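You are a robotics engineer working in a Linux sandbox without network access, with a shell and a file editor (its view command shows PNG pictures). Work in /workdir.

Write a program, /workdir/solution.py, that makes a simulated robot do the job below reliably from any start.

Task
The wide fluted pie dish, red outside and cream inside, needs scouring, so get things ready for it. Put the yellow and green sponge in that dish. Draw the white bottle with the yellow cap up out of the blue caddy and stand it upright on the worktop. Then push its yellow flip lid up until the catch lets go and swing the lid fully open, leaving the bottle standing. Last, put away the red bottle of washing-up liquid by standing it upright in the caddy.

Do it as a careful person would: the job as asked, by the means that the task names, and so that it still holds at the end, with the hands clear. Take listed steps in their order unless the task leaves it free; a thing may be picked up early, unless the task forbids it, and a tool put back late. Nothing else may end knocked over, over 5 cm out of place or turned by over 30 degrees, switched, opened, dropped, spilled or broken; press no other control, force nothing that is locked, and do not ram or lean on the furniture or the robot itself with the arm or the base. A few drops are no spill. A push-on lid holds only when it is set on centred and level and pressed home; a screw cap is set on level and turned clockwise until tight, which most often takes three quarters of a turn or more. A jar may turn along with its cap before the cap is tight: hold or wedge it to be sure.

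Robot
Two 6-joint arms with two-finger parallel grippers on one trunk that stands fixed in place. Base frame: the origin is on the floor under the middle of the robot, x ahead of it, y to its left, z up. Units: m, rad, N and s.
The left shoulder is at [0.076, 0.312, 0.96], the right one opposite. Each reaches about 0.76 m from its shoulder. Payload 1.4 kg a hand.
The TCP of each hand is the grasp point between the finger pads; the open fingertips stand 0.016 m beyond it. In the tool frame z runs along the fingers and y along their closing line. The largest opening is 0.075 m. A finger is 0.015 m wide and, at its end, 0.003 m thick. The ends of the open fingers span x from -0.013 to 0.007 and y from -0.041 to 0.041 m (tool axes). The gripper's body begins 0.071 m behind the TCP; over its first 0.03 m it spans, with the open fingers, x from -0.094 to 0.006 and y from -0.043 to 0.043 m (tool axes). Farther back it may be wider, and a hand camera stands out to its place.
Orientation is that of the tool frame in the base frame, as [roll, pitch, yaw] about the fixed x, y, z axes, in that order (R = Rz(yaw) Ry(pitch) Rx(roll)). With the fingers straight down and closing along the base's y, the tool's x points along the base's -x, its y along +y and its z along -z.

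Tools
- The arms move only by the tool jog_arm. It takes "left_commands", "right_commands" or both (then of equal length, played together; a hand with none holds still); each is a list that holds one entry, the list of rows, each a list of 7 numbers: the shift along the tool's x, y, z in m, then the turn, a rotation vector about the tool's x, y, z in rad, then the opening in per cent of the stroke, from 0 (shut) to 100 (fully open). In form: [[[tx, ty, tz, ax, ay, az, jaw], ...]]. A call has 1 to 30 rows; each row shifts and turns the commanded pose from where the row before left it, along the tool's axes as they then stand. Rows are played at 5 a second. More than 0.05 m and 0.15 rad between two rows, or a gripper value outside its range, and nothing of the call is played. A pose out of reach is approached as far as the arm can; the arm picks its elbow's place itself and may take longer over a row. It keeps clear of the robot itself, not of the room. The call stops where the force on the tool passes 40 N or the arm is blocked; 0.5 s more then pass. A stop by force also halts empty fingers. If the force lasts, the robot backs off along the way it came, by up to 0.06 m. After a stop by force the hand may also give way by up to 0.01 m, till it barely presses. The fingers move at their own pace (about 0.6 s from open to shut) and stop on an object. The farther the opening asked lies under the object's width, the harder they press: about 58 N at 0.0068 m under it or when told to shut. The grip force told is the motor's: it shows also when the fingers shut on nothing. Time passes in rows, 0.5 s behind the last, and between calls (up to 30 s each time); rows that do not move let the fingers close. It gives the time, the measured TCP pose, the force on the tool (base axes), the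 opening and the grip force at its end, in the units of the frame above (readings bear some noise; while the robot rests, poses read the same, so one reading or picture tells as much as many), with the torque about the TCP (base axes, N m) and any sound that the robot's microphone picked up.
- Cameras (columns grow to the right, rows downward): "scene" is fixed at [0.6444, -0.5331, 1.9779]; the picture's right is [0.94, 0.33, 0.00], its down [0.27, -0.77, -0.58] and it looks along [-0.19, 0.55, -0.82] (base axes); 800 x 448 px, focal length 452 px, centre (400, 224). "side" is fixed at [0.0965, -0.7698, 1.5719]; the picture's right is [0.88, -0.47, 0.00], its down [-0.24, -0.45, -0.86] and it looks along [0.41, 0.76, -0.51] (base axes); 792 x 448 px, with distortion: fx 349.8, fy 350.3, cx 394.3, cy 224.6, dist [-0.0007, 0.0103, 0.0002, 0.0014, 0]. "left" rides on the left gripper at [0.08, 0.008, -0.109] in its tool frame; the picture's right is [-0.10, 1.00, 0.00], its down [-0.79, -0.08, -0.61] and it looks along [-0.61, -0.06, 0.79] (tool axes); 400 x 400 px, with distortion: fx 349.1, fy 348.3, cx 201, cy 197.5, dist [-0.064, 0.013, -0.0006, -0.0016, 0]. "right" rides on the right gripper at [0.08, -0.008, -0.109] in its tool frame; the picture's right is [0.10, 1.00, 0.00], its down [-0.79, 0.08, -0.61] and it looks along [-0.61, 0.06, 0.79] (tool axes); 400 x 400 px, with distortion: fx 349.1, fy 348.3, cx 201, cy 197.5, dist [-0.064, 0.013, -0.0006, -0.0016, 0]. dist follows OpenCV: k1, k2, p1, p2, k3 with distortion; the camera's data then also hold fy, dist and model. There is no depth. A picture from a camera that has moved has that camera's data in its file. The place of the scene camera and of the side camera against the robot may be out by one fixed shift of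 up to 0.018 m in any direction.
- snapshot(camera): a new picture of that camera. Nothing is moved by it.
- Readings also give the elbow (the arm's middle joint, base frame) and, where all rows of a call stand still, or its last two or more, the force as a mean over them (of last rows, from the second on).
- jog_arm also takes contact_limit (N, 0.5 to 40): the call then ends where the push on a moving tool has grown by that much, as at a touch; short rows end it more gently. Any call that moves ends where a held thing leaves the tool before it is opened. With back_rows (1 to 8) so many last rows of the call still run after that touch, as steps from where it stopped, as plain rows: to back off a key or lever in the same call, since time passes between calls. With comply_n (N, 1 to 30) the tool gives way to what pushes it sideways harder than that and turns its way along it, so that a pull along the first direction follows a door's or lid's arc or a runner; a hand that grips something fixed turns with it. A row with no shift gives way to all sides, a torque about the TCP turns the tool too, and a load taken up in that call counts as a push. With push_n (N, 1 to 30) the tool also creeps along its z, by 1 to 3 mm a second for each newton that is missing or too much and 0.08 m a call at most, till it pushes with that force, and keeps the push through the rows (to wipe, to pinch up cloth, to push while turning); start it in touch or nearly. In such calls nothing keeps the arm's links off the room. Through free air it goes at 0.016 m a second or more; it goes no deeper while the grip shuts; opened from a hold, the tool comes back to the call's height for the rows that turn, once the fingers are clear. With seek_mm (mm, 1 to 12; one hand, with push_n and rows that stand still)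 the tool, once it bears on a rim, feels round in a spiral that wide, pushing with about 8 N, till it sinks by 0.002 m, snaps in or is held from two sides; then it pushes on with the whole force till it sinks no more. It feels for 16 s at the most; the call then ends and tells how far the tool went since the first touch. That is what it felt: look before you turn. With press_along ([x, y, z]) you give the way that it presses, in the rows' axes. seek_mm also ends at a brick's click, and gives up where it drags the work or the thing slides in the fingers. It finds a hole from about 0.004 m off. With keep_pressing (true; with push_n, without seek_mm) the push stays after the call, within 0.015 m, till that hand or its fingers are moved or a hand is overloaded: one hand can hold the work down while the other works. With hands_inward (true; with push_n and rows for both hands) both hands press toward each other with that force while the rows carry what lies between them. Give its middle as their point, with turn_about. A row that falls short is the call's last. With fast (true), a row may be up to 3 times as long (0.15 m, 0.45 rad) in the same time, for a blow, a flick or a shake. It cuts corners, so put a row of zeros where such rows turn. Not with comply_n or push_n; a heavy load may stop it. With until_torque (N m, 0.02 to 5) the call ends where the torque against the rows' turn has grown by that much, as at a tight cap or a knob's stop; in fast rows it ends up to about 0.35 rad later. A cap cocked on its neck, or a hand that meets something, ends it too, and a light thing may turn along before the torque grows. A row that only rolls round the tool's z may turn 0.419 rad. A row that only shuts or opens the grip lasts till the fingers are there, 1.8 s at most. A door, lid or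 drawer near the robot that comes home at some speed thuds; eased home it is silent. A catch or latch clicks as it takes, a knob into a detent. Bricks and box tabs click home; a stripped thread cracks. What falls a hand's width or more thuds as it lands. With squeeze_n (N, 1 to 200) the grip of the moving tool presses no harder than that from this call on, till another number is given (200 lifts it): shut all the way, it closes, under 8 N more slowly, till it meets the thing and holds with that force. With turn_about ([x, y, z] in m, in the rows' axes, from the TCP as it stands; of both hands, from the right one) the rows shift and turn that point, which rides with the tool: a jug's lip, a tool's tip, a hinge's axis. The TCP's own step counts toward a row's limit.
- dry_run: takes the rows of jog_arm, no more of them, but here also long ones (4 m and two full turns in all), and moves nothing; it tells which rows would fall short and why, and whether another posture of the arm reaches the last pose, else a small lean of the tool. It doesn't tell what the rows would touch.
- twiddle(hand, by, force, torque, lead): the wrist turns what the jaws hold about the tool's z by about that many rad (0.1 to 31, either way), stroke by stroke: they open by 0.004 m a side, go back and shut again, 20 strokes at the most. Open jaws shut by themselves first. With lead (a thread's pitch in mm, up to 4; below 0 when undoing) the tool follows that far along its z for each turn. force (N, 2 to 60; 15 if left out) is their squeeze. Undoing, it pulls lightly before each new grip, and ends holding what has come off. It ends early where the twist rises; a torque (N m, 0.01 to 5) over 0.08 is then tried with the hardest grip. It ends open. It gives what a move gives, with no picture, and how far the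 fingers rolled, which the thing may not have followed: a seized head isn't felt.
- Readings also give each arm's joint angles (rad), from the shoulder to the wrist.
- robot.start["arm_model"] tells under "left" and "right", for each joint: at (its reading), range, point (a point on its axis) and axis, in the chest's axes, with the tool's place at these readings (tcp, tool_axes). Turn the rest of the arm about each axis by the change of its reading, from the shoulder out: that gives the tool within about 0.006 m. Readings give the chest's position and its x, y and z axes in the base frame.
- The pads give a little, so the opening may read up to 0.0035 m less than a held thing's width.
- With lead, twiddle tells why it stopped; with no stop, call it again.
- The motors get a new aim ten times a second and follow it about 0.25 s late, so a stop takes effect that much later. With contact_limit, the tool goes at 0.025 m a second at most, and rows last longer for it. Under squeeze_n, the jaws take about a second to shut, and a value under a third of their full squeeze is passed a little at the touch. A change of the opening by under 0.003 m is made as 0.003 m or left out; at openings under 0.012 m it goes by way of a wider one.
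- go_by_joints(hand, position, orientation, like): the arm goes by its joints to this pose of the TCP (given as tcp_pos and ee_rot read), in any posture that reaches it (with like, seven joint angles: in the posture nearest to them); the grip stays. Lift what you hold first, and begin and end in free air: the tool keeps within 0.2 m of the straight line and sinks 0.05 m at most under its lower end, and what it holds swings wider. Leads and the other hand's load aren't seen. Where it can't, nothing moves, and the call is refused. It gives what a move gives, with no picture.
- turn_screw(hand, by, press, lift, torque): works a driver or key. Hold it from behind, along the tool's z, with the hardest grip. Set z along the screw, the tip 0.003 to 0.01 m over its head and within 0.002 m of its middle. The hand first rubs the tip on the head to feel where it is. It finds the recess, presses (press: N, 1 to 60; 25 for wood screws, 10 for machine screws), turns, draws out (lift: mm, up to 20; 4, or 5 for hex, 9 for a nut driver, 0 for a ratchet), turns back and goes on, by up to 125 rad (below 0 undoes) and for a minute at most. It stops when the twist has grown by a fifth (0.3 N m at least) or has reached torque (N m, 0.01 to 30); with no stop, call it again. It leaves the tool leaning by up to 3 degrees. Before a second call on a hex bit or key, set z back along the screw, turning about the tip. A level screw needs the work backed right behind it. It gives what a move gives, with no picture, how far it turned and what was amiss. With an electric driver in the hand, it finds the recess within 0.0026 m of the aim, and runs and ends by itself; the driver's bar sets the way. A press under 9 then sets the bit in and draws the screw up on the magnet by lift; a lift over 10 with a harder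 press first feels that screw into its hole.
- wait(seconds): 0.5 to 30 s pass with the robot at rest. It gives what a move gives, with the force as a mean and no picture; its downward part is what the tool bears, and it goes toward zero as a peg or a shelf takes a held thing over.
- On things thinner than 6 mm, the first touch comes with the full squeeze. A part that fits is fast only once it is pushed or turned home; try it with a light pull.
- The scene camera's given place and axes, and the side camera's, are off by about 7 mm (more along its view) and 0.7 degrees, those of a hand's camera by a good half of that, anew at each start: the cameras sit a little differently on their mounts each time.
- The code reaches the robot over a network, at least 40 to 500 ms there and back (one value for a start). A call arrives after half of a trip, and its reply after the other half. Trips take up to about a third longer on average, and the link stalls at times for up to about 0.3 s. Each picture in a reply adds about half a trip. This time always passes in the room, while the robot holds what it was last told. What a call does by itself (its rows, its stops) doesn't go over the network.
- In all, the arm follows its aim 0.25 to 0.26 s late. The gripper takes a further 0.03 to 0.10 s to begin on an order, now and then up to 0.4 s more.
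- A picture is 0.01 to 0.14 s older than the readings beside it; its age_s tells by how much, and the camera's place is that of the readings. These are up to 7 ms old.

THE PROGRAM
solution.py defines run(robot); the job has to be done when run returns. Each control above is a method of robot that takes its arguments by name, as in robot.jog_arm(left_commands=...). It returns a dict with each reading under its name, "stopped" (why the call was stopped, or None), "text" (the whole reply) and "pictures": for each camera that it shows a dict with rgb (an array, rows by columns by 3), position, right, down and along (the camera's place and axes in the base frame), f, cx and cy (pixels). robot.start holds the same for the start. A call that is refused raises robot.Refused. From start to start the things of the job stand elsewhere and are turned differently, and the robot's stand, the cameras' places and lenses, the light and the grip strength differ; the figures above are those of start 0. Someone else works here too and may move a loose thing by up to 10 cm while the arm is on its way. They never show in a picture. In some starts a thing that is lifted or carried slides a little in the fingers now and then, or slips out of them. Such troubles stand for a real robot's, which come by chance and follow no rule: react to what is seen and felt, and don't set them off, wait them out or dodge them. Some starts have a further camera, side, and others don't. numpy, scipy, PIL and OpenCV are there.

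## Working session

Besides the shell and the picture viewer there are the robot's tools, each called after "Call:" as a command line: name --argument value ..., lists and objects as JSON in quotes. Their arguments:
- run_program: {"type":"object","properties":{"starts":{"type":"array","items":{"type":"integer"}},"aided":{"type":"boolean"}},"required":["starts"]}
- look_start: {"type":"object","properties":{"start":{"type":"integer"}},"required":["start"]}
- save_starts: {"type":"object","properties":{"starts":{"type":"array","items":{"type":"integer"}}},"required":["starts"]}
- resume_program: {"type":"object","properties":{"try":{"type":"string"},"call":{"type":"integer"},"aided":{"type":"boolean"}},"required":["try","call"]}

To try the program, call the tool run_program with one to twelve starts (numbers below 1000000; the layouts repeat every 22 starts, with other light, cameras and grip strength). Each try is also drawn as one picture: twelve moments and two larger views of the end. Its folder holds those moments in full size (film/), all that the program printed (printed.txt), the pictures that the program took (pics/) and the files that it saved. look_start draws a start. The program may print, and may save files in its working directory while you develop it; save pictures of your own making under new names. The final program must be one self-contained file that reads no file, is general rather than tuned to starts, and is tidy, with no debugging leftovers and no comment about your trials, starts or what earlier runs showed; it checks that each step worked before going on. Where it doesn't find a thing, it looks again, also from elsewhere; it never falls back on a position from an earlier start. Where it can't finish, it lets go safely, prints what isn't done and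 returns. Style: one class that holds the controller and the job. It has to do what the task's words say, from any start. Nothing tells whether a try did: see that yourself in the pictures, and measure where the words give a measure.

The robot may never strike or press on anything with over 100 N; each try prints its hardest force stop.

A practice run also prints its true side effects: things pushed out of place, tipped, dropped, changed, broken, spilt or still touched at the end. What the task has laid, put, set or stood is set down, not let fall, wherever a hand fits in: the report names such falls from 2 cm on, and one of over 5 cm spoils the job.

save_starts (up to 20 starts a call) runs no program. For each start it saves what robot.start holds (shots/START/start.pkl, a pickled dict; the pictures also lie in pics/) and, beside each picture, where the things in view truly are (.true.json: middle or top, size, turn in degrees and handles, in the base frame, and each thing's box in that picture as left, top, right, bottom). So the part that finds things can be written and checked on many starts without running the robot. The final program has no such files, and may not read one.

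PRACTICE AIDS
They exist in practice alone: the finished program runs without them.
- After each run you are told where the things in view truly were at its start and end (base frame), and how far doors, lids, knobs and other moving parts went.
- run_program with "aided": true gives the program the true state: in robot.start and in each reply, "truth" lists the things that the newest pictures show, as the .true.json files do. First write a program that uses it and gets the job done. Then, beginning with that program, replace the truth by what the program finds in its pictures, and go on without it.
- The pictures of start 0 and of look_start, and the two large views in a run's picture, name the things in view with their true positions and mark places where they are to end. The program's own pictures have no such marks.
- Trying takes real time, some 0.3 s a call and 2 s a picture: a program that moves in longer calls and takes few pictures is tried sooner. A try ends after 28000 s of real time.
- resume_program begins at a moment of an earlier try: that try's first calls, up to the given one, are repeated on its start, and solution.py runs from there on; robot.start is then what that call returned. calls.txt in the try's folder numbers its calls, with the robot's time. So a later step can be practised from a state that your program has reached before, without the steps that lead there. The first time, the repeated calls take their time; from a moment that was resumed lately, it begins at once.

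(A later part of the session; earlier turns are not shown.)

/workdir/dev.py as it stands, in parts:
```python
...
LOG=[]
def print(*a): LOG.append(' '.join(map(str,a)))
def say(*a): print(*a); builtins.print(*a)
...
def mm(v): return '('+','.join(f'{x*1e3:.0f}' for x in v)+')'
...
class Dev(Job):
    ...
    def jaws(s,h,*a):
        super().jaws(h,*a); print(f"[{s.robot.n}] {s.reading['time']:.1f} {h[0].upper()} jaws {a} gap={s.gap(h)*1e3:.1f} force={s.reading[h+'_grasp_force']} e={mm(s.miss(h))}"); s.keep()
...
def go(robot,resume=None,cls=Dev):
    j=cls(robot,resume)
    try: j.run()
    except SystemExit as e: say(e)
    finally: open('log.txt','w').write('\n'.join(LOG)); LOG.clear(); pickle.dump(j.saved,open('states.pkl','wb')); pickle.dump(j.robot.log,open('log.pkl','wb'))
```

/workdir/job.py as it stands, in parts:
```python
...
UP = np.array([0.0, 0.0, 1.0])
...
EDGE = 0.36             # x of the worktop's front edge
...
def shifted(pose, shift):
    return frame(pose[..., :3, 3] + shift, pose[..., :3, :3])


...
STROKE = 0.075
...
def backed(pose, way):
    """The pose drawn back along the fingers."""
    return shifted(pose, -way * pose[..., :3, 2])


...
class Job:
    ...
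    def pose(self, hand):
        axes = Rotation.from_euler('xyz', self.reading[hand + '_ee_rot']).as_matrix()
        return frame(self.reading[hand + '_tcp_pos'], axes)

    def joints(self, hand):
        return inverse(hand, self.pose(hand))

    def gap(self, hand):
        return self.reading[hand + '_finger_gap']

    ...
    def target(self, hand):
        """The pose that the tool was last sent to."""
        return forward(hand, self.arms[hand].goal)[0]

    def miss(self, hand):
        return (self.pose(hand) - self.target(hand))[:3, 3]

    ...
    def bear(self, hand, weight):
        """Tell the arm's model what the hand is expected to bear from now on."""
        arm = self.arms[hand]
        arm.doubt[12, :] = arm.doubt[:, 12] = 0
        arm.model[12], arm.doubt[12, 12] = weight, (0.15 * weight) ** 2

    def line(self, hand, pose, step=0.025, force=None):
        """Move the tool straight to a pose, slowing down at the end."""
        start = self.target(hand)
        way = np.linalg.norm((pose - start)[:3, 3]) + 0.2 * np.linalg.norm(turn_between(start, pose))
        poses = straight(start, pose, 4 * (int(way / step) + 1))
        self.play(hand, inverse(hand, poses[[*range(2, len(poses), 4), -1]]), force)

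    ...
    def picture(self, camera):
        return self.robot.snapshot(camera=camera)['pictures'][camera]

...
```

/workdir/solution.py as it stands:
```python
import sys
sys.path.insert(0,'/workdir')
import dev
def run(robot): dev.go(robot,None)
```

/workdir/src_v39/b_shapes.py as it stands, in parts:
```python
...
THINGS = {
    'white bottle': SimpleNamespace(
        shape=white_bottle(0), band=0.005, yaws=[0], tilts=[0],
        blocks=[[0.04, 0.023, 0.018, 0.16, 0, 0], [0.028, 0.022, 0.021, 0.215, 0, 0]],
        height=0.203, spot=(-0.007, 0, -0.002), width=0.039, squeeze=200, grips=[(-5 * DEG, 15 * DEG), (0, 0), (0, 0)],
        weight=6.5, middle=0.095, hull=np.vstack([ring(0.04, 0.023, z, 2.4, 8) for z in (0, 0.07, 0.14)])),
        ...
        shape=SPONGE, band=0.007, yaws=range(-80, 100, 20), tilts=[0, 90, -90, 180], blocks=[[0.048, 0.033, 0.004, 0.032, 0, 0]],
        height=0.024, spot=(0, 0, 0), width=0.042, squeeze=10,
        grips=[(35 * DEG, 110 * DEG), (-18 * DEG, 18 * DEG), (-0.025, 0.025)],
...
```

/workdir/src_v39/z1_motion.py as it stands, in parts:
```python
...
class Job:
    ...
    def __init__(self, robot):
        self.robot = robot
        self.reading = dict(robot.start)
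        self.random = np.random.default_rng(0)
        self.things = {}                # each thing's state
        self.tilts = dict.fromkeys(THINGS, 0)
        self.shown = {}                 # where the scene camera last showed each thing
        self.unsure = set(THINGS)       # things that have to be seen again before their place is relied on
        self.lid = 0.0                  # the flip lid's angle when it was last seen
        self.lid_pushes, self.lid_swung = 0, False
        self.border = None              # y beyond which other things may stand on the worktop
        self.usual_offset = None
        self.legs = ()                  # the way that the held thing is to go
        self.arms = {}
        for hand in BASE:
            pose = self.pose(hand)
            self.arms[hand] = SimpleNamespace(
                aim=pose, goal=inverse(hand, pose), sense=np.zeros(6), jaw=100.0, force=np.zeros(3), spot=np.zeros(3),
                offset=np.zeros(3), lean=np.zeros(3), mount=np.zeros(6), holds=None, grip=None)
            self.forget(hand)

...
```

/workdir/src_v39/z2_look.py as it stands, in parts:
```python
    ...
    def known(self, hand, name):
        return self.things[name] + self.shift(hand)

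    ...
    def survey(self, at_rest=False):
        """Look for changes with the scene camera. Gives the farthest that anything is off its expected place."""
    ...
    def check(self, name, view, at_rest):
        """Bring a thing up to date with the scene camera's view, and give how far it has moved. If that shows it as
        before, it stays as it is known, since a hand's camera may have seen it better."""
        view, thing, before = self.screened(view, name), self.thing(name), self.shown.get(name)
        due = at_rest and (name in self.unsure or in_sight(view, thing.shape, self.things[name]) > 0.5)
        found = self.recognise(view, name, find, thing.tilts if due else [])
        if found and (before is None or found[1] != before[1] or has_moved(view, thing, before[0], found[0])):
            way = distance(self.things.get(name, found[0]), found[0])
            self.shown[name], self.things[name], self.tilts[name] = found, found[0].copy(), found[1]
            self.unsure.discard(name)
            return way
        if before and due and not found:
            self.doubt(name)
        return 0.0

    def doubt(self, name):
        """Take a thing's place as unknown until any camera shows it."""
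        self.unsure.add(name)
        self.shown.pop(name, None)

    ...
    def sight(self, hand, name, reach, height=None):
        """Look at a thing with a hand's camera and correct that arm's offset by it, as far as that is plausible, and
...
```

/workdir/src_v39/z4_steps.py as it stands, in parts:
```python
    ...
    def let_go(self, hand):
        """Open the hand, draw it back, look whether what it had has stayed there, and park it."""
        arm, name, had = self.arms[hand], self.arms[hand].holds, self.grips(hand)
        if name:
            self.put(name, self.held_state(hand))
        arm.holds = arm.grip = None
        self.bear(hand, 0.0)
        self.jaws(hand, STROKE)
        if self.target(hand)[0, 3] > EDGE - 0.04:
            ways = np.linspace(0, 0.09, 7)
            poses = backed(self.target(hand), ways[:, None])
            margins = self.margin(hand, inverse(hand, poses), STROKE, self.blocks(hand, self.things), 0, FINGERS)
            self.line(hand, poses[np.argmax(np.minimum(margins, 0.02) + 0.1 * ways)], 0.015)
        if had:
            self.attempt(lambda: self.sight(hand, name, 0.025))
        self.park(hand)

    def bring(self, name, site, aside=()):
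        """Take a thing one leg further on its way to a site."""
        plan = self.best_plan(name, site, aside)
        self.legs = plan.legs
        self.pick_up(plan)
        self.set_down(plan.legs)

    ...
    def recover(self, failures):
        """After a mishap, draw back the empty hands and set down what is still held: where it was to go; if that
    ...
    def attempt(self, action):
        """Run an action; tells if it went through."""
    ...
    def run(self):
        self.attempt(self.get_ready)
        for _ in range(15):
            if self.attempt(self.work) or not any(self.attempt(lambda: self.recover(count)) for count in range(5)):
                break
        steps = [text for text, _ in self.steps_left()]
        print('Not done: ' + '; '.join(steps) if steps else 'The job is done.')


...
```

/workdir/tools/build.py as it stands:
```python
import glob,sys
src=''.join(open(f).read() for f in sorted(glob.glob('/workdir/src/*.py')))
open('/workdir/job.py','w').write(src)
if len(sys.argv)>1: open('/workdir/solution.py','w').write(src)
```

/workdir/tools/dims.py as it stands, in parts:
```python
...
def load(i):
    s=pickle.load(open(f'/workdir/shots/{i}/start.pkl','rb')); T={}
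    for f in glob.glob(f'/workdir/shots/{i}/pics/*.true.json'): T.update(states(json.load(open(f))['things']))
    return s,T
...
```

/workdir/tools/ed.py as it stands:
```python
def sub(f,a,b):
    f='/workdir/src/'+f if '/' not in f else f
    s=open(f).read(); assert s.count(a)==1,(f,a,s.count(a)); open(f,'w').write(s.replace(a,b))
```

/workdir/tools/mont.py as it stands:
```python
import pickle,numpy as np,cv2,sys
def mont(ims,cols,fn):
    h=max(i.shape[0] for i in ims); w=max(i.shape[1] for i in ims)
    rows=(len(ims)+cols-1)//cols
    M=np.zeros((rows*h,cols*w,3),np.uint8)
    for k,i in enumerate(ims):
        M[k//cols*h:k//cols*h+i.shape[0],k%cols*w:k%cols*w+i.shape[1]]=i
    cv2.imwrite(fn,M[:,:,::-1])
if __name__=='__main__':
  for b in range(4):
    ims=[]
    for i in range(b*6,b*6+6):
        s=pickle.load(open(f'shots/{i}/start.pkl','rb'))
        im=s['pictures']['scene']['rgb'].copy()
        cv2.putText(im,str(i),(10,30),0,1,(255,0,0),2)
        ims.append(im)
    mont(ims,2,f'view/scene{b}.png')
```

View /tmp/v.png

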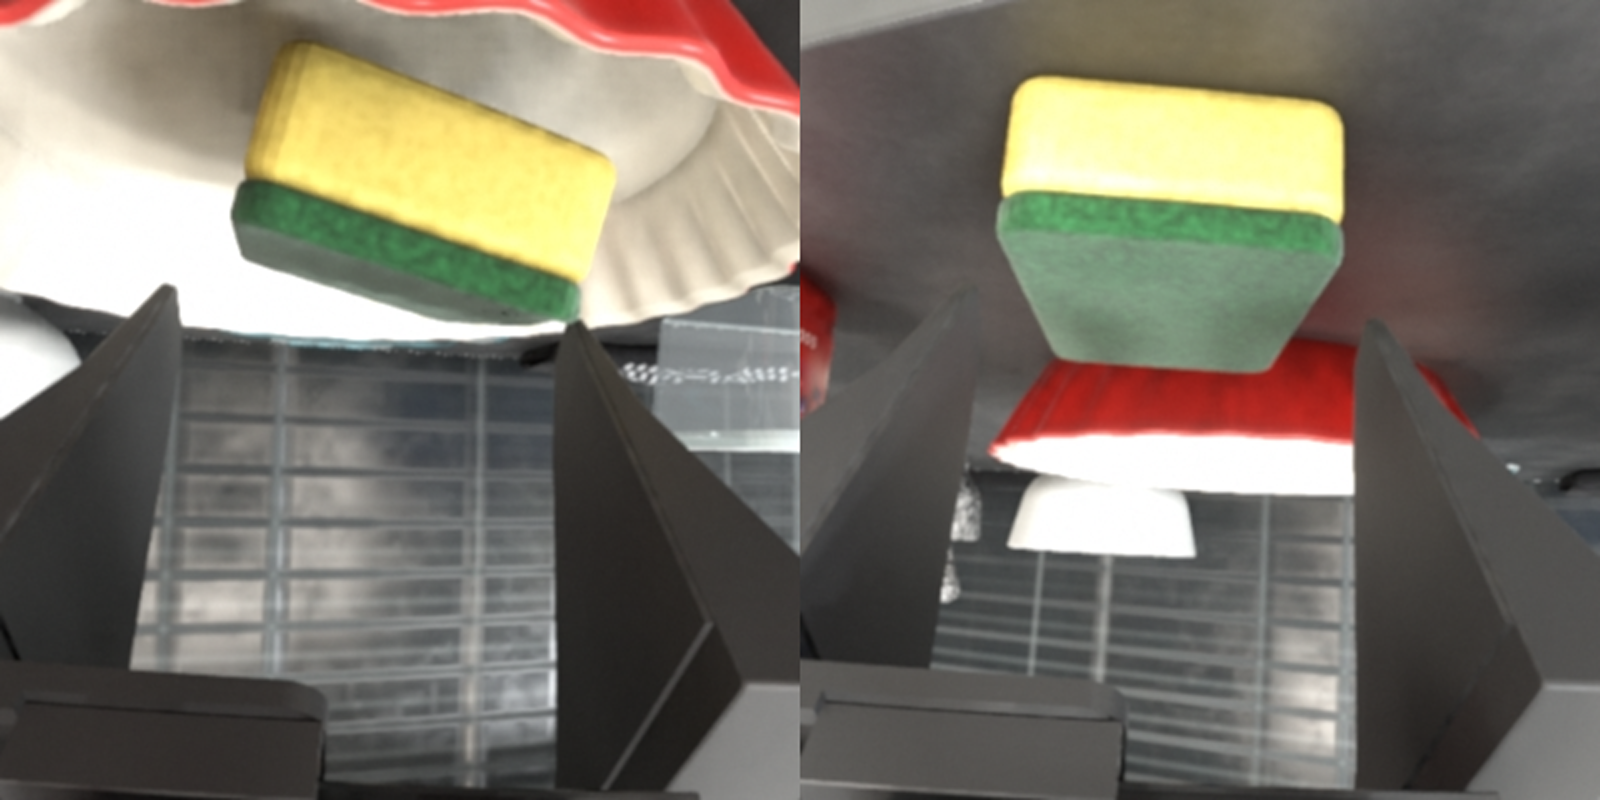

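```bash
cd /workdir && python3 tools/build.py && cat > t_rel.py <<'E'
import sys
sys.path.insert(0,'/workdir')
import dev
from dev import *
class T(Dev):
    def tell(s,h,what):
        s.picture(h); x=s.robot.truth['sponge']; P=s.pose(h)
        c=np.array(x['centre'])+s.arms[h].offset
        say(what,'gap',round(s.gap(h)*1e3,1),'sponge',mm(x['centre']),'turn',x.get('turn'),'tilt',x.get('tilt'),'in tool',mm((np.linalg.inv(P)@np.r_[c,1])[:3]),'miss',mm(s.miss(h)))
    def run(s):
        h=[h for h,a in s.arms.items() if a.holds][0]; arm=s.arms[h]
        s.tell(h,'held')
        arm.holds=arm.grip=None; s.bear(h,0.0)
        s.jaws(h,STROKE); s.tell(h,'open')
        P=s.target(h)
        for w in (0.01,0.02,0.03,0.045,0.06,0.09):
            s.line(h,backed(P,w),0.015); s.tell(h,f'back {w}')
def run(robot): dev.go(robot,RES,T)
E
(cat t_rel.py; echo "RES=('039_start56',27)") > solution.py; python3 - <<'E'
import pickle
L=pickle.load(open('/workdir/runs/039_start56/log.pkl','rb'))
for n,r in L:
    if n in (16,30):
        t=r['truth']; t=t['things'] if isinstance(t,dict) else t
        print([x for x in t if x['name']=='sponge'])
E
```

```text
[{'name': 'sponge', 'centre': [0.441, -0.105, 0.939], 'corners': [[0.494, -0.094, 0.926], [0.41, -0.061, 0.926], [0.388, -0.116, 0.94], [0.472, -0.149, 0.952]], 'top_z': 0.955}]
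[{'name': 'sponge', 'centre': [0.605, -0.137, 0.97], 'corners': [[0.651, -0.168, 0.967], [0.647, -0.104, 0.955], [0.559, -0.106, 0.972], [0.563, -0.17, 0.984]], 'top_z': 0.997}]
```

Call:
resume_program --try "039_start56" --call 27 --aided true

```text
start 56: the program ran to its end; ended at 81 s after 15 calls; force stops 0; side effects: none; picture: runs/040_start56/film.png
truly, at the start (base frame, m): sponge middle [0.441, -0.105, 0.939]; pie dish middle [0.652, -0.14, 0.945], turned -174.0 degrees; cream cleaner middle [0.505, 0.15, 1.03], turned -90.0 degrees; main worktop top [0.74, -0.16, 0.923], turned -90.0 degrees; cream cleaner flip lid middle [0.505, 0.15, 1.137], turned to -0.0 degrees (shut 0.0, open 150.0); washing-up liquid middle [0.454, -0.269, 1.035], turned 164.0 degrees; carry caddy middle [0.564, 0.24, 1.028], turned -90.0 degrees; grey-blue bowl middle [0.514, -0.55, 0.965], turned -90.0 degrees
truly, at the end (base frame, m): sponge middle [0.653, -0.126, 0.946]; pie dish middle [0.652, -0.14, 0.945], turned -175.0 degrees; cream cleaner middle [0.505, 0.15, 1.03], turned -90.0 degrees; main worktop top [0.74, -0.16, 0.923], turned -90.0 degrees; cream cleaner flip lid middle [0.505, 0.15, 1.137], turned to -0.0 degrees (shut 0.0, open 150.0); washing-up liquid middle [0.454, -0.269, 1.035], turned 164.0 degrees; carry caddy middle [0.564, 0.24, 1.028], turned -90.0 degrees; front lid clip middle [0.875, -0.09, 0.929], turned to 0.0 degrees (shut 0.0, open 90.0); right lid clip middle [0.96, -0.201, 0.929], turned to 0.0 degrees (shut 0.0, open 90.0); clip box lid middle [0.96, -0.09, 0.927], turned -90.0 degrees; grey-blue bowl middle [0.514, -0.55, 0.965], turned -90.0 degrees; left lid clip middle [0.96, 0.021, 0.929],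 turned to 0.0 degrees (shut 0.0, open 90.0); kitchen scale middle [0.739, -0.54, 0.932], turned -90.0 degrees; clear clip box middle [0.824, 0.2, 0.969], turned -90.0 degrees; white stuffing bowl middle [0.959, -0.36, 0.971], turned -90.0 degrees
truly, parts that move: cream cleaner flip lid turns from 0 (shut) to 150 (open) degrees: -0 at the start, -0 to -0 on the way, -0 at the end; cutlery drawer slides from 0 (shut) to 420 (open) mm: 0 at the start, 0 to 0 on the way, 0 at the end; front lid clip turns from 0 (shut) to 90 (open) degrees: 0 at the start, 0 to 0 on the way, 0 at the end; right lid clip turns from 0 (shut) to 90 (open) degrees: 0 at the start, 0 to 0 on the way, 0 at the end; left lid clip turns from 0 (shut) to 90 (open) degrees: 0 at the start, 0 to 0 on the way, 0 at the end; back lid clip turns from 0 (shut) to 90 (open) degrees: 0 at the start, 0 to 0 on the way, 0 at the end
held gap 40.1 sponge (651,-126,950) turn None tilt None in tool (-7,31,34) miss (2,2,6)
open gap 75.0 sponge (653,-126,946) turn None tilt None in tool (-4,30,38) miss (2,2,6)
back 0.01 gap 75.0 sponge (653,-126,946) turn None tilt None in tool (-14,32,43) miss (1,1,-4)
back 0.02 gap 75.0 sponge (653,-126,946) turn None tilt None in tool (-11,33,55) miss (1,-0,0)
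back 0.03 gap 75.0 sponge (653,-126,946) turn None tilt None in tool (-9,33,66) miss (1,0,1)
back 0.045 gap 75.0 sponge (653,-126,946) turn None tilt None in tool (-14,33,81) miss (-2,-0,-1)
back 0.06 gap 75.0 sponge (653,-126,946) turn None tilt None in tool (-12,33,96) miss (-0,-0,-0)
back 0.09 gap 75.0 sponge (653,-126,946) turn None tilt None in tool (-12,33,126) miss (-1,-0,-0)
```

```bash
cd /workdir && python3 tools/pics.py 040_start56 right 4 1.0; ls /tmp/*.png | head; sed -n 1,30p tools/pics.py
```

```text
8
/tmp/v.png
import sys,glob,cv2,numpy as np
sys.path.insert(0,'tools')
from mont import mont
run=sys.argv[1]; pat=sys.argv[2].split(','); cols=int(sys.argv[3]); sc=float(sys.argv[4]) if len(sys.argv)>4 else 1
lo,hi=(map(int,sys.argv[5].split('-')) if len(sys.argv)>5 else (1,9999))
fs=sorted(f for p in pat for f in glob.glob(f'runs/{run}*/pics/*_{p}.png'))
ims=[]
for f in fs:
    n=int(f.split('/')[-1].split('_')[0])
    if not lo<=n<=hi: continue
    im=cv2.resize(cv2.imread(f)[:,:,::-1],None,fx=sc,fy=sc,interpolation=cv2.INTER_CUBIC if sc>1 else cv2.INTER_AREA).copy()
    cv2.putText(im,f.split('/')[-1][:-4],(5,18),0,0.55,(255,0,255),2); ims.append(im)
mont(ims,cols,'view/p.png'); print(len(ims))
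```

View /workdir/view/p.png

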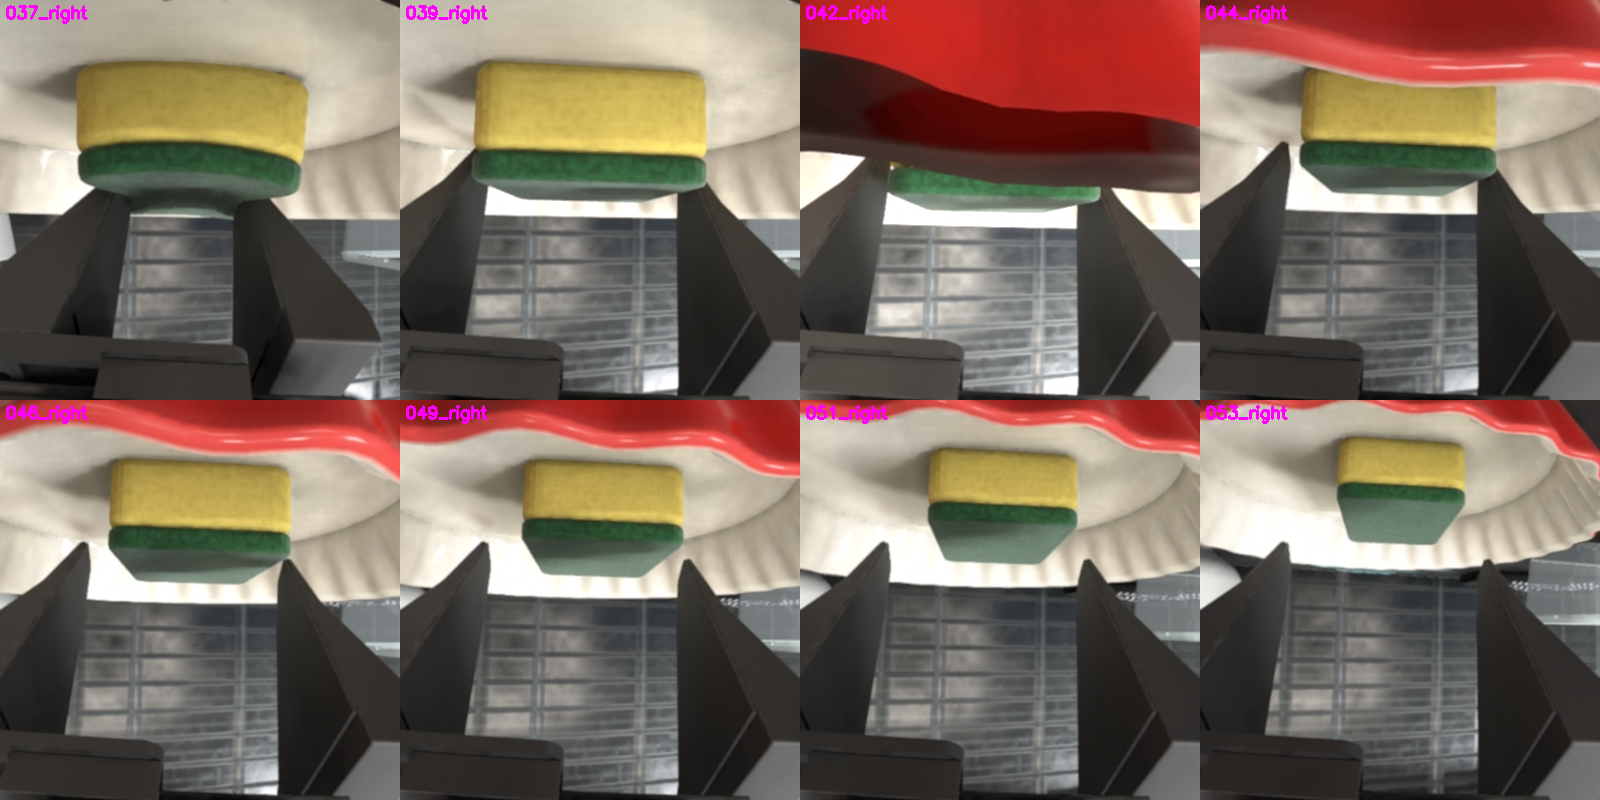

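```bash
cd /workdir && cat > t_rel.py <<'E'
import sys
sys.path.insert(0,'/workdir')
import dev
from dev import *
class T(Dev):
    def tell(s,h,what):
        s.picture(h); x=s.robot.truth['sponge']; P=s.pose(h)
        c=np.array(x['corners'])
        say(what,'gap',round(s.gap(h)*1e3,1),'sponge',mm(x['centre']),'top',x['top_z'],'tcp',mm(P[:3,3]),'miss',mm(s.miss(h)))
    def run(s):
        h=[h for h,a in s.arms.items() if a.holds][0]; arm=s.arms[h]
        arm.holds=arm.grip=None; s.bear(h,0.0)
        s.jaws(h,STROKE)
        P=s.target(h)
        s.line(h,backed(P,0.09),0.015); s.tell(h,'back')
        for i in range(3):
            s.line(h,backed(P,0.04),0.015); s.tell(h,'in 40')
            s.line(h,backed(P,0.0),0.01); s.tell(h,'in')
            s.jaws(h,0,10); s.tell(h,'shut')
            s.jaws(h,STROKE); s.tell(h,'open')
            s.line(h,backed(P,0.09),0.015); s.tell(h,'back')
def run(robot): dev.go(robot,RES,T)
E
(cat t_rel.py; echo "RES=('039_start56',27)") > solution.py
```

```text
(no output)
```

Call:
resume_program --try "039_start56" --call 27 --aided true

```text
start 56: the program ran to its end; ended at 113 s after 33 calls; force stops 0; side effects: none; picture: runs/041_start56/film.png
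truly, at the start (base frame, m): sponge middle [0.441, -0.105, 0.939]; pie dish middle [0.652, -0.14, 0.945], turned -174.0 degrees; cream cleaner middle [0.505, 0.15, 1.03], turned -90.0 degrees; main worktop top [0.74, -0.16, 0.923], turned -90.0 degrees; cream cleaner flip lid middle [0.505, 0.15, 1.137], turned to -0.0 degrees (shut 0.0, open 150.0); washing-up liquid middle [0.454, -0.269, 1.035], turned 164.0 degrees; carry caddy middle [0.564, 0.24, 1.028], turned -90.0 degrees; grey-blue bowl middle [0.514, -0.55, 0.965], turned -90.0 degrees
truly, at the end (base frame, m): sponge middle [0.66, -0.127, 0.946]; pie dish middle [0.652, -0.14, 0.945], turned -175.0 degrees; cream cleaner middle [0.505, 0.15, 1.03], turned -90.0 degrees; main worktop top [0.74, -0.16, 0.923], turned -90.0 degrees; cream cleaner flip lid middle [0.505, 0.15, 1.137], turned to -0.0 degrees (shut 0.0, open 150.0); washing-up liquid middle [0.454, -0.269, 1.035], turned 164.0 degrees; carry caddy middle [0.564, 0.24, 1.028], turned -90.0 degrees; front lid clip middle [0.875, -0.09, 0.929], turned to 0.0 degrees (shut 0.0, open 90.0); right lid clip middle [0.96, -0.201, 0.929], turned to 0.0 degrees (shut 0.0, open 90.0); clip box lid middle [0.96, -0.09, 0.927], turned -90.0 degrees; grey-blue bowl middle [0.514, -0.55, 0.965], turned -90.0 degrees; kitchen scale middle [0.739, -0.54, 0.932], turned -90.0 degrees; left lid clip middle [0.96, 0.021, 0.929], turned to 0.0 degrees (shut 0.0, open 90.0); clear clip box middle [0.824, 0.2, 0.969], turned -90.0 degrees; white stuffing bowl middle [0.959, -0.36, 0.971], turned -90.0 degrees
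truly, parts that move: cream cleaner flip lid turns from 0 (shut) to 150 (open) degrees: -0 at the start, -0 to -0 on the way, -0 at the end; front lid clip turns from 0 (shut) to 90 (open) degrees: 0 at the start, 0 to 0 on the way, 0 at the end; right lid clip turns from 0 (shut) to 90 (open) degrees: 0 at the start, 0 to 0 on the way, 0 at the end; left lid clip turns from 0 (shut) to 90 (open) degrees: 0 at the start, 0 to 0 on the way, 0 at the end; back lid clip turns from 0 (shut) to 90 (open) degrees: 0 at the start, 0 to 0 on the way, 0 at the end
back gap 75.0 sponge (653,-126,946) top 0.962 tcp (571,-141,1024) miss (2,1,0)
in 40 gap 75.0 sponge (653,-126,946) top 0.962 tcp (608,-132,995) miss (1,2,3)
in gap 75.0 sponge (653,-126,946) top 0.962 tcp (639,-125,971) miss (1,2,3)
shut gap 39.9 sponge (655,-125,947) top 0.965 tcp (643,-124,974) miss (5,3,6)
open gap 75.0 sponge (655,-126,946) top 0.962 tcp (642,-124,974) miss (4,3,6)
back gap 75.0 sponge (655,-126,946) top 0.962 tcp (568,-143,1021) miss (-0,-1,-2)
in 40 gap 75.0 sponge (655,-126,946) top 0.962 tcp (608,-134,992) miss (0,0,-1)
in gap 75.0 sponge (655,-126,946) top 0.962 tcp (640,-126,970) miss (2,1,2)
shut gap 40.6 sponge (657,-127,947) top 0.964 tcp (642,-126,972) miss (5,1,4)
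open gap 74.6 sponge (658,-127,946) top 0.962 tcp (642,-126,972) miss (5,1,5)
back gap 74.6 sponge (658,-127,946) top 0.962 tcp (567,-142,1021) miss (-1,-0,-2)
in 40 gap 74.6 sponge (658,-127,946) top 0.962 tcp (605,-134,991) miss (-2,0,-2)
in gap 74.6 sponge (658,-127,946) top 0.962 tcp (639,-127,970) miss (1,0,2)
shut gap 41.1 sponge (660,-127,947) top 0.964 tcp (642,-127,973) miss (4,-0,5)
open gap 75.0 sponge (660,-127,946) top 0.962 tcp (642,-127,973) miss (4,-0,5)
back gap 75.0 sponge (660,-127,946) top 0.962 tcp (568,-144,1023) miss (-0,-2,-0)
```

```bash
cd /workdir && cat > t_rel.py <<'E'
import sys
sys.path.insert(0,'/workdir')
import dev
from dev import *
class T(Dev):
    def tell(s,h,what):
        s.picture(h); x=s.robot.truth['sponge']; P=s.pose(h)
        say(what,'gap',round(s.gap(h)*1e3,1),'sponge',mm(x['centre']),'top',x['top_z'],'tcp',mm(P[:3,3]),'miss',mm(s.miss(h)))
    def run(s):
        h='right'; arm=s.arms[h]
        P=backed(s.target(h),-0.09)
        s.tell(h,'back'); s.picture('scene')
        s.jaws(h,STROKE); s.tell(h,'waited')
        for i in range(2):
            s.line(h,backed(P,0.04),0.015); s.tell(h,'in 40')
            s.line(h,backed(P,0.0),0.01); s.tell(h,'in')
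            s.line(h,backed(P,0.09),0.015); s.tell(h,'back')
def run(robot): dev.go(robot,RES,T)
E
(cat t_rel.py; echo "RES=('039_start56',29)") > solution.py
```

```text
(no output)
```

Call:
resume_program --try "039_start56" --call 29 --aided true

```text
start 56: the program ran to its end; ended at 89 s after 16 calls; force stops 0; side effects: sponge is still touched; picture: runs/042_start56/film.png
truly, at the start (base frame, m): sponge middle [0.441, -0.105, 0.939]; pie dish middle [0.652, -0.14, 0.945], turned -174.0 degrees; cream cleaner middle [0.505, 0.15, 1.03], turned -90.0 degrees; main worktop top [0.74, -0.16, 0.923], turned -90.0 degrees; cream cleaner flip lid middle [0.505, 0.15, 1.137], turned to -0.0 degrees (shut 0.0, open 150.0); washing-up liquid middle [0.454, -0.269, 1.035], turned 164.0 degrees; carry caddy middle [0.564, 0.24, 1.028], turned -90.0 degrees; grey-blue bowl middle [0.514, -0.55, 0.965], turned -90.0 degrees
truly, at the end (base frame, m): sponge middle [0.605, -0.137, 0.969]; pie dish middle [0.652, -0.14, 0.945], turned -175.0 degrees; cream cleaner middle [0.505, 0.15, 1.03], turned -90.0 degrees; main worktop top [0.74, -0.16, 0.923], turned -90.0 degrees; cream cleaner flip lid middle [0.505, 0.15, 1.137], turned to -0.0 degrees (shut 0.0, open 150.0); washing-up liquid middle [0.454, -0.269, 1.035], turned 164.0 degrees; carry caddy middle [0.564, 0.24, 1.028], turned -90.0 degrees; front lid clip middle [0.875, -0.09, 0.929], turned to 0.0 degrees (shut 0.0, open 90.0); right lid clip middle [0.96, -0.201, 0.929], turned to 0.0 degrees (shut 0.0, open 90.0); clip box lid middle [0.96, -0.09, 0.927], turned -90.0 degrees; grey-blue bowl middle [0.514, -0.55, 0.965], turned -90.0 degrees; left lid clip middle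 [0.96, 0.021, 0.929], turned to 0.0 degrees (shut 0.0, open 90.0); kitchen scale middle [0.739, -0.54, 0.932], turned -90.0 degrees; clear clip box middle [0.824, 0.2, 0.969], turned -90.0 degrees; white stuffing bowl middle [0.959, -0.36, 0.971], turned -90.0 degrees
truly, parts that move: cream cleaner flip lid turns from 0 (shut) to 150 (open) degrees: -0 at the start, -0 to -0 on the way, -0 at the end; front lid clip turns from 0 (shut) to 90 (open) degrees: 0 at the start, 0 to 0 on the way, 0 at the end; right lid clip turns from 0 (shut) to 90 (open) degrees: 0 at the start, 0 to 0 on the way, 0 at the end; left lid clip turns from 0 (shut) to 90 (open) degrees: 0 at the start, 0 to 0 on the way, 0 at the end; back lid clip turns from 0 (shut) to 90 (open) degrees: 0 at the start, 0 to 0 on the way, 0 at the end
back gap 75.0 sponge (605,-137,970) top 0.997 tcp (570,-141,1023) miss (2,1,-1)
waited gap 75.0 sponge (605,-137,969) top 0.997 tcp (570,-141,1023) miss (2,1,-1)
in 40 gap 75.0 sponge (641,-130,951) top 0.971 tcp (608,-131,995) miss (0,2,3)
in gap 75.0 sponge (650,-130,946) top 0.962 tcp (638,-125,970) miss (0,2,2)
back gap 75.0 sponge (649,-131,946) top 0.962 tcp (569,-144,1023) miss (0,-2,-1)
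in 40 gap 75.0 sponge (649,-131,946) top 0.962 tcp (608,-134,993) miss (1,0,1)
in gap 75.0 sponge (649,-131,946) top 0.962 tcp (640,-127,969) miss (2,1,1)
back gap 75.0 sponge (604,-138,969) top 0.996 tcp (569,-142,1021) miss (1,-0,-2)
```

```bash
cd /workdir && cat > t_rel.py <<'E'
import sys
sys.path.insert(0,'/workdir')
import dev
from dev import *
class T(Dev):
    def sp(s,h):
        s.picture(h); return s.robot.truth['sponge']
    def run(s):
        h=[h for h,a in s.arms.items() if a.holds][0]; arm=s.arms[h]
        arm.holds=arm.grip=None; s.bear(h,0.0)
        P=shifted(s.target(h),0.004*UP); side=P[:3,1]; Z=np.zeros(3)
        res={}
        for way in ('along','up','upslow'):
            for off in (0.002,0.004,0.006,0.008,-0.002,-0.004,-0.006,-0.008):
                s.jaws(h,STROKE)
                Q=shifted(P,off*side)
                s.line(h,Q,0.004,Z); m=s.miss(h)@side
                if way=='along': s.line(h,backed(Q,0.075),0.015)
                else:
                    s.line(h,shifted(Q,0.03*UP),0.015 if way=='up' else 0.005); s.line(h,backed(s.target(h),0.025),0.015)
                x=s.sp(h)
                res.setdefault(way,[]).append(f"{(off+m)*1e3:.1f}:{x['top_z']*1e3-962:.0f}")
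                if way!='along': s.line(h,shifted(Q,0.03*UP),0.015)
                s.line(h,shifted(Q,0.002*UP),0.01,Z)
                s.jaws(h,0,10)
                s.line(h,shifted(P,0.012*UP),0.01,Z); s.line(h,P,0.005,Z)
            say(way,*res[way],mm(x['centre']))
def run(robot): dev.go(robot,RES,T)
E
(cat t_rel.py; echo "RES=('039_start56',27)") > solution.py
```

```text
(no output)
```

Call:
resume_program --try "039_start56" --call 27 --aided true

```text
start 56: the program ran to its end; ended at 500 s after 224 calls; force stops 0; side effects: sponge is still touched; picture: runs/043_start56/film.png
truly, at the start (base frame, m): sponge middle [0.441, -0.105, 0.939]; pie dish middle [0.652, -0.14, 0.945], turned -174.0 degrees; cream cleaner middle [0.505, 0.15, 1.03], turned -90.0 degrees; main worktop top [0.74, -0.16, 0.923], turned -90.0 degrees; cream cleaner flip lid middle [0.505, 0.15, 1.137], turned to -0.0 degrees (shut 0.0, open 150.0); washing-up liquid middle [0.454, -0.269, 1.035], turned 164.0 degrees; carry caddy middle [0.564, 0.24, 1.028], turned -90.0 degrees; grey-blue bowl middle [0.514, -0.55, 0.965], turned -90.0 degrees
truly, at the end (base frame, m): sponge middle [0.693, -0.122, 0.962]; pie dish middle [0.652, -0.14, 0.945], turned -175.0 degrees; cream cleaner middle [0.505, 0.15, 1.03], turned -90.0 degrees; main worktop top [0.74, -0.16, 0.923], turned -90.0 degrees; cream cleaner flip lid middle [0.505, 0.15, 1.137], turned to -0.0 degrees (shut 0.0, open 150.0); washing-up liquid middle [0.454, -0.269, 1.035], turned 164.0 degrees; carry caddy middle [0.564, 0.24, 1.028], turned -90.0 degrees; front lid clip middle [0.875, -0.09, 0.929], turned to 0.0 degrees (shut 0.0, open 90.0); clip box lid middle [0.96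, -0.09, 0.927], turned -90.0 degrees; right lid clip middle [0.96, -0.201, 0.929], turned to 0.0 degrees (shut 0.0, open 90.0); left lid clip middle [0.96, 0.021, 0.929], turned to 0.0 degrees (shut 0.0, open 90.0); clear clip box middle [0.824, 0.2, 0.969], turned -90.0 degrees; white stuffing bowl middle [0.959, -0.36, 0.971], turned -90.0 degrees; back lid clip middle [1.045, -0.09, 0.929], turned to 0.0 degrees (shut 0.0, open 90.0); kitchen scale middle [0.739, -0.54, 0.932], turned -90.0 degrees; grey-blue bowl middle [0.514, -0.55, 0.965], turned -90.0 degrees
truly, parts that move: cream cleaner flip lid turns from 0 (shut) to 150 (open) degrees: -0 at the start, -0 to -0 on the way, -0 at the end; front lid clip turns from 0 (shut) to 90 (open) degrees: 0 at the start, 0 to 0 on the way, 0 at the end; right lid clip turns from 0 (shut) to 90 (open) degrees: 0 at the start, 0 to 0 on the way, 0 at the end; left lid clip turns from 0 (shut) to 90 (open) degrees: 0 at the start, 0 to 0 on the way, 0 at the end; back lid clip turns from 0 (shut) to 90 (open) degrees: 0 at the start, 0 to 0 on the way, 0 at the end
along 3.2:0 4.1:0 4.8:0 7.9:33 0.0:33 -1.4:33 -2.2:33 -4.4:33 (679,-125,963)
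up 0.7:33 4.5:33 6.4:33 9.5:33 1.4:33 -1.6:33 -3.9:33 -7.6:33 (690,-127,963)
upslow -0.3:33 3.9:33 5.6:33 8.0:33 -0.4:33 -2.8:33 -4.0:33 -8.4:33 (692,-126,963)
```

```bash
cd /workdir && python3 tools/pics.py 043_start56 right 6 0.6 1-160
```

```text
12
```

View /workdir/view/p.png

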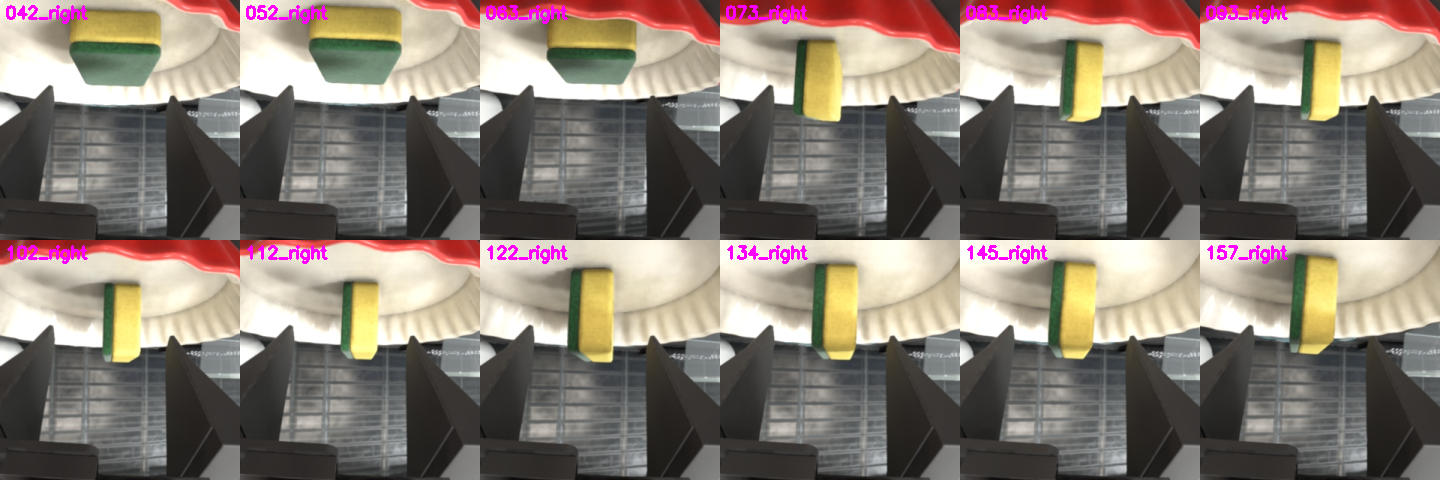

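```bash
cd /workdir && grep -n -i -E "jaws|Trouble" runs/038_start43/log.txt | head -12 | cut -c1-200; echo; for f in runs/03[3-9]_*/log.txt; do grep -h -m1 -E "jaws \(0, 10\)" $f | sed -e 's/.*gap=//' | awk -v f=$f '{printf "%s:%s ", substr(f,6,11), $1}'; done; echo; echo; for f in runs/03[3-9]_*/log.txt; do grep -A1 -m1 -E "set_down>let_go>line" $f | tail -1 | grep sponge | sed -e 's/.*lean//' | cut -c1-90; done | head -70
```

```text
23:[16] 49.2 R jaws (0, 10) gap=67.9 force=8.7 e=(-5,-1,-3)
24:Trouble: the right hand has missed the sponge
25:[18] 51.4 R jaws (0.075,) gap=74.6 force=0.0 e=(-1,-0,0)
28:[22] 61.3 L jaws (0.075,) gap=74.9 force=0.1 e=(-0,0,-0)
41:[31] 81.6 R jaws (0, 10) gap=55.9 force=10.8 e=(-4,-1,-2)
42:Trouble: the right hand has missed the sponge
43:[33] 83.7 R jaws (0.075,) gap=74.9 force=0.0 e=(-1,-0,0)
46:[37] 93.7 L jaws (0.075,) gap=74.9 force=0.0 e=(-0,0,0)
59:[46] 114.5 R jaws (0, 10) gap=48.9 force=6.7 e=(-1,2,1)
72:[56] 134.1 R jaws (0.075,) gap=74.9 force=0.0 e=(1,-0,4)
87:[67] 159.9 L jaws (0, 200) gap=39.3 force=52.7 e=(1,0,4)
100:[83] 178.5 L jaws (0.075,) gap=74.9 force=0.1 e=(-0,-1,3)

033_start14:53.2 033_start16:48.0 033_start17:47.5 033_start18:46.1 033_start19:47.7 033_start20:47.9 033_start21:48.5 033_start34:46.3 035_start22:42.9 035_start23:40.2 035_start24:48.0 035_start25:49.1 035_start26:43.9 035_start27:46.9 035_start28:47.6 035_start29:42.9 035_start30:44.1 035_start31:48.4 035_start32:47.8 035_start34:45.2 038_start40:48.6 038_start41:47.6 038_start42:47.9 038_start43:67.9 038_start44:42.8 038_start45:40.2 038_start46:49.9 038_start47:47.1 038_start48:46.5 038_start49:26.2 038_start50:49.8 038_start51:42.8 039_start43:48.4 039_start44:42.8 039_start46:48.1 039_start49:44.4 039_start52:42.2 039_start53:47.7 039_start54:47.8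 039_start55:40.9 039_start56:43.0 039_start57:42.0 039_start58:45.5 039_start59:44.1 

 [0.3 1.7] sup 1.00  offset (25,-13,-7) vs true (13,3,-6) -1
 [ 1.7 -1.8] sup 0.93  offset (14,11,9) vs true (15,7,10) -3
 [-4.3 -0.8] sup 0.53  offset (10,24,17) vs true (18,0,18) 3
 [0.  0.6] sup 0.97  offset (2,4,-7) vs true (15,5,-6) -1
 [2.2 2. ] sup 1.00  offset (10,24,-8) vs true (9,1,-7) -1
 [-1.4  1.7] sup 0.81  offset (34,-10,-20) vs true (27,-6,-19) 2
 [ 1.3 -3.2] sup 1.00  offset (3,27,14) vs true (13,6,15) -1
 [-2.3  1.9] sup 0.31  offset (4,-21,2) vs true (13,-6,3) -1
 [1.8 2.8] sup 0.67  offset (-7,-1,-13) vs true (12,4,-12) -2
 [1.3 0.5] sup 0.81  offset (21,-11,-5) vs true (13,3,-4) -2
 [ 1.8 -0.8] sup 0.48  offset (37,24,10) vs true (11,5,11) -2
 [-4.3 -3.2] sup 0.39  offset (32,-12,18) vs true (17,-2,19) 2
 [-0.4  1. ] sup 0.47  offset (23,-4,-7) vs true (16,2,-6) -2
 [1.8 2.7] sup 0.65  offset (-1,-3,-14) vs true (12,4,-13) -2
 [1.5 0.5] sup 0.74  offset (19,-14,-6) vs true (15,2,-5) -2
 [1.  1.6] sup 0.62  offset (3,42,-6) vs true (11,0,-5) -1
 [-0.9  2.4] sup 0.43  offset (-5,34,-14) vs true (15,-3,-13) 3
 [-0.3  0.2] sup 0.58  offset (-2,4,-3) vs true (12,-2,-2) 1
 [ 2.1 -0.3] sup 0.05  offset (14,37,11) vs true (57,16,-0) 8
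 [ 2.9 -5.2] sup 0.43  offset (16,20,9) vs true (14,-12,10) -1
```

```bash
cd /workdir && cp -r src src_v40pre && python3 - <<'E'
import sys; sys.path.insert(0,'tools')
from ed import sub
sub('src/z4_steps.py','''        self.jaws(hand, STROKE)
        if self.target(hand)[0, 3] > EDGE - 0.04:
''','''        self.jaws(hand, STROKE)
        if 'sponge' in self.things and np.linalg.norm(self.pose(hand)[:3, 3] - self.known(hand, 'sponge')[:3]) < 0.055:
            self.leave_sponge(hand)
        if self.target(hand)[0, 3] > EDGE - 0.04:
''')
sub('src/z4_steps.py','''    def bring(self, name, site, aside=()):''','''    def leave_sponge(self, hand):
        """The sponge barely fits the open hand and may catch on a fingertip, so the hand rises straight off it. If it
        isn't seen lying there then, the hand goes back, centres it with a pinch and tries again."""
        place = self.target(hand)
        for _ in range(3):
            self.line(hand, shifted(place, 0.03 * UP), 0.008)
            self.line(hand, backed(self.target(hand), 0.04), 0.015)
            if self.attempt(lambda: self.sight(hand, 'sponge', 0.012)):
                return
            self.line(hand, place, 0.01, np.zeros(3))
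            self.jaws(hand, 0, THINGS['sponge'].squeeze)
            self.jaws(hand, STROKE)

    def bring(self, name, site, aside=()):''')
sub('src/b_shapes.py','height=0.024, spot=(0, 0, 0)','height=0.022, spot=(0, 0, 0)')
sub('src/z4_steps.py','''            if self.attempt(self.work) or not any(self.attempt(lambda: self.recover(count)) for count in range(5)):
                break
''','''            if self.attempt(self.work):
                break
            if not any(self.attempt(lambda: self.recover(count)) for count in range(5)) or self.vain_searches > 2:
                break
''')
sub('src/z2_look.py','''        self.doubt(name)
        raise RuntimeError(f'the {name} is nowhere to be seen')''','''        self.doubt(name)
        self.vain_searches += 1
        raise RuntimeError(f'the {name} is nowhere to be seen')''')
sub('src/z1_motion.py','''        self.lid = 0.0                  #''','''        self.vain_searches = 0
        self.lid = 0.0                  #''')
E
cat > t_rel.py <<'E'
import sys
sys.path.insert(0,'/workdir')
import dev
from dev import *
class T(Dev):
    def run(s):
        h=[h for h,a in s.arms.items() if a.holds][0]
        s.let_go(h); s.survey(True)
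        for l in LOG: builtins.print(l[:200])
def run(robot): dev.go(robot,RES,T)
E
python3 tools/build.py; (cat t_rel.py; echo "RES=('039_start46',50)") > solution.py; sed -n 48,53p runs/039_start46/calls.txt
```

```text
48 129.6 s jog_arm
49 131.8 s jog_arm
50 133.4 s jog_arm
51 135.0 s jog_arm
52 137.4 s jog_arm
53 137.8 s snapshot
```

Call:
resume_program --try "039_start46" --call 50 --aided true

```text
start 46: the program ran to its end; ended at 148 s after 8 calls; force stops 0; side effects: none; picture: runs/044_start46/film.png
truly, at the start (base frame, m): sponge middle [0.43, -0.088, 0.939]; pie dish middle [0.673, -0.19, 0.945], turned -123.0 degrees; cream cleaner middle [0.541, 0.098, 1.03], turned -90.0 degrees; main worktop top [0.74, -0.16, 0.923], turned -90.0 degrees; cream cleaner flip lid middle [0.541, 0.098, 1.137], turned to -0.0 degrees (shut 0.0, open 150.0); washing-up liquid middle [0.418, -0.248, 1.035], turned -22.0 degrees; carry caddy middle [0.6, 0.188, 1.028], turned -90.0 degrees; cutlery drawer middle [0.575, 0.399, 0.718], slid to 0.0 (shut 0.0, open 0.42); grey-blue bowl middle [0.55, -0.602, 0.965], turned -90.0 degrees
truly, at the end (base frame, m): sponge middle [0.653, -0.174, 0.946]; pie dish middle [0.673, -0.19, 0.945], turned -123.0 degrees; cream cleaner middle [0.541, 0.098, 1.03], turned -90.0 degrees; main worktop top [0.74, -0.16, 0.923], turned -90.0 degrees; cream cleaner flip lid middle [0.541, 0.098, 1.137], turned to -0.0 degrees (shut 0.0, open 150.0); washing-up liquid middle [0.494, -0.307, 1.035], turned -18.0 degrees; carry caddy middle [0.6, 0.188, 1.028], turned -90.0 degrees
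truly, parts that move: cream cleaner flip lid turns from 0 (shut) to 150 (open) degrees: -0 at the start, -0 to -0 on the way, -0 at the end; cutlery drawer slides from 0 (shut) to 420 (open) mm: 0 at the start, 0 to 0 on the way, 0 at the end; front lid clip turns from 0 (shut) to 90 (open) degrees: 0 at the start, 0 to 0 on the way, 0 at the end; right lid clip turns from 0 (shut) to 90 (open) degrees: 0 at the start, 0 to 0 on the way, 0 at the end; left lid clip turns from 0 (shut) to 90 (open) degrees: 0 at the start, 0 to 0 on the way, 0 at the end; back lid clip turns from 0 (shut) to 90 (open) degrees: 0 at the start, 0 to 0 on the way, 0 at the end
[51] 135.1 R jaws (0.075,) gap=75.1 force=0.0 e=(-1,1,4)
[52] 137.1 R let_go>leave_sponge>line p=(641,-179,976) hp=1,39 e=(-1,-3,-5) 0.2d aim=(2,-1,12) w=0.0 gap=75.1
[53] 138.9 R let_go>leave_sponge>line p=(610,-178,1002) hp=1,40 e=(-1,-1,-4) 0.5d aim=(-2,1,5) w=0.0 gap=75.1
[54] sight R sponge (0.666,-0.174,0.923,178) reach 0.012 lean [0.8 1.3] sup 0.56  offset (18,-2,-8) vs true (13,0,-7) 1
[55] 142.3 R let_go>line p=(542,-177,1066) hp=1,39 e=(0,1,2) 0.3d aim=(-3,-1,1) w=0.0 gap=75.1
[56] sight R sponge (0.667,-0.173,0.917,179) reach 0.025 lean [0.7 1.6] sup 0.43  offset (19,-2,-14) vs true (14,1,-13) 1
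[57] 147.5 R let_go>park>travel>swing p=(277,-300,1184) hp=-0,29 e=(-3,-1,4) 0.7d aim=(-0,-1,-5) w=0.0 gap=75.1
[58] survey 14 unsure [] w(0.524,0.118,0.927,-90)(-17,20) r(0.484,-0.299,0.923,-24)(-10,8) c(0.580,0.208,0.923,-88)(-20,20) d(0.657,-0.173,0.923,-90)(-16,17) s(0.643,-0.157,0.931,178)(-10,17)
      TRUE d(0.673,-0.190,0.923,-123) c(0.600,0.188,0.923,-90) w(0.541,0.098,0.927,-90) r(0.494,-0.307,0.923,-18) s(0.653,-0.174,0.930,177) tilts [] lid -0.0
```

```bash
cd /workdir && python3 - <<'E'
import sys; sys.path.insert(0,'tools')
from ed import sub
sub('src/z4_steps.py','''        place = self.target(hand)
        for _ in range(3):
            self.line(hand, shifted(place, 0.03 * UP), 0.008)
''','''        arm, place = self.arms[hand], self.target(hand)
        for _ in range(3):
            arm.goal, arm.sense = self.joints(hand), np.zeros(6)
            self.line(hand, shifted(self.target(hand), 0.03 * UP), 0.008)
''')
E
python3 tools/build.py
```

```text
(no output)
```

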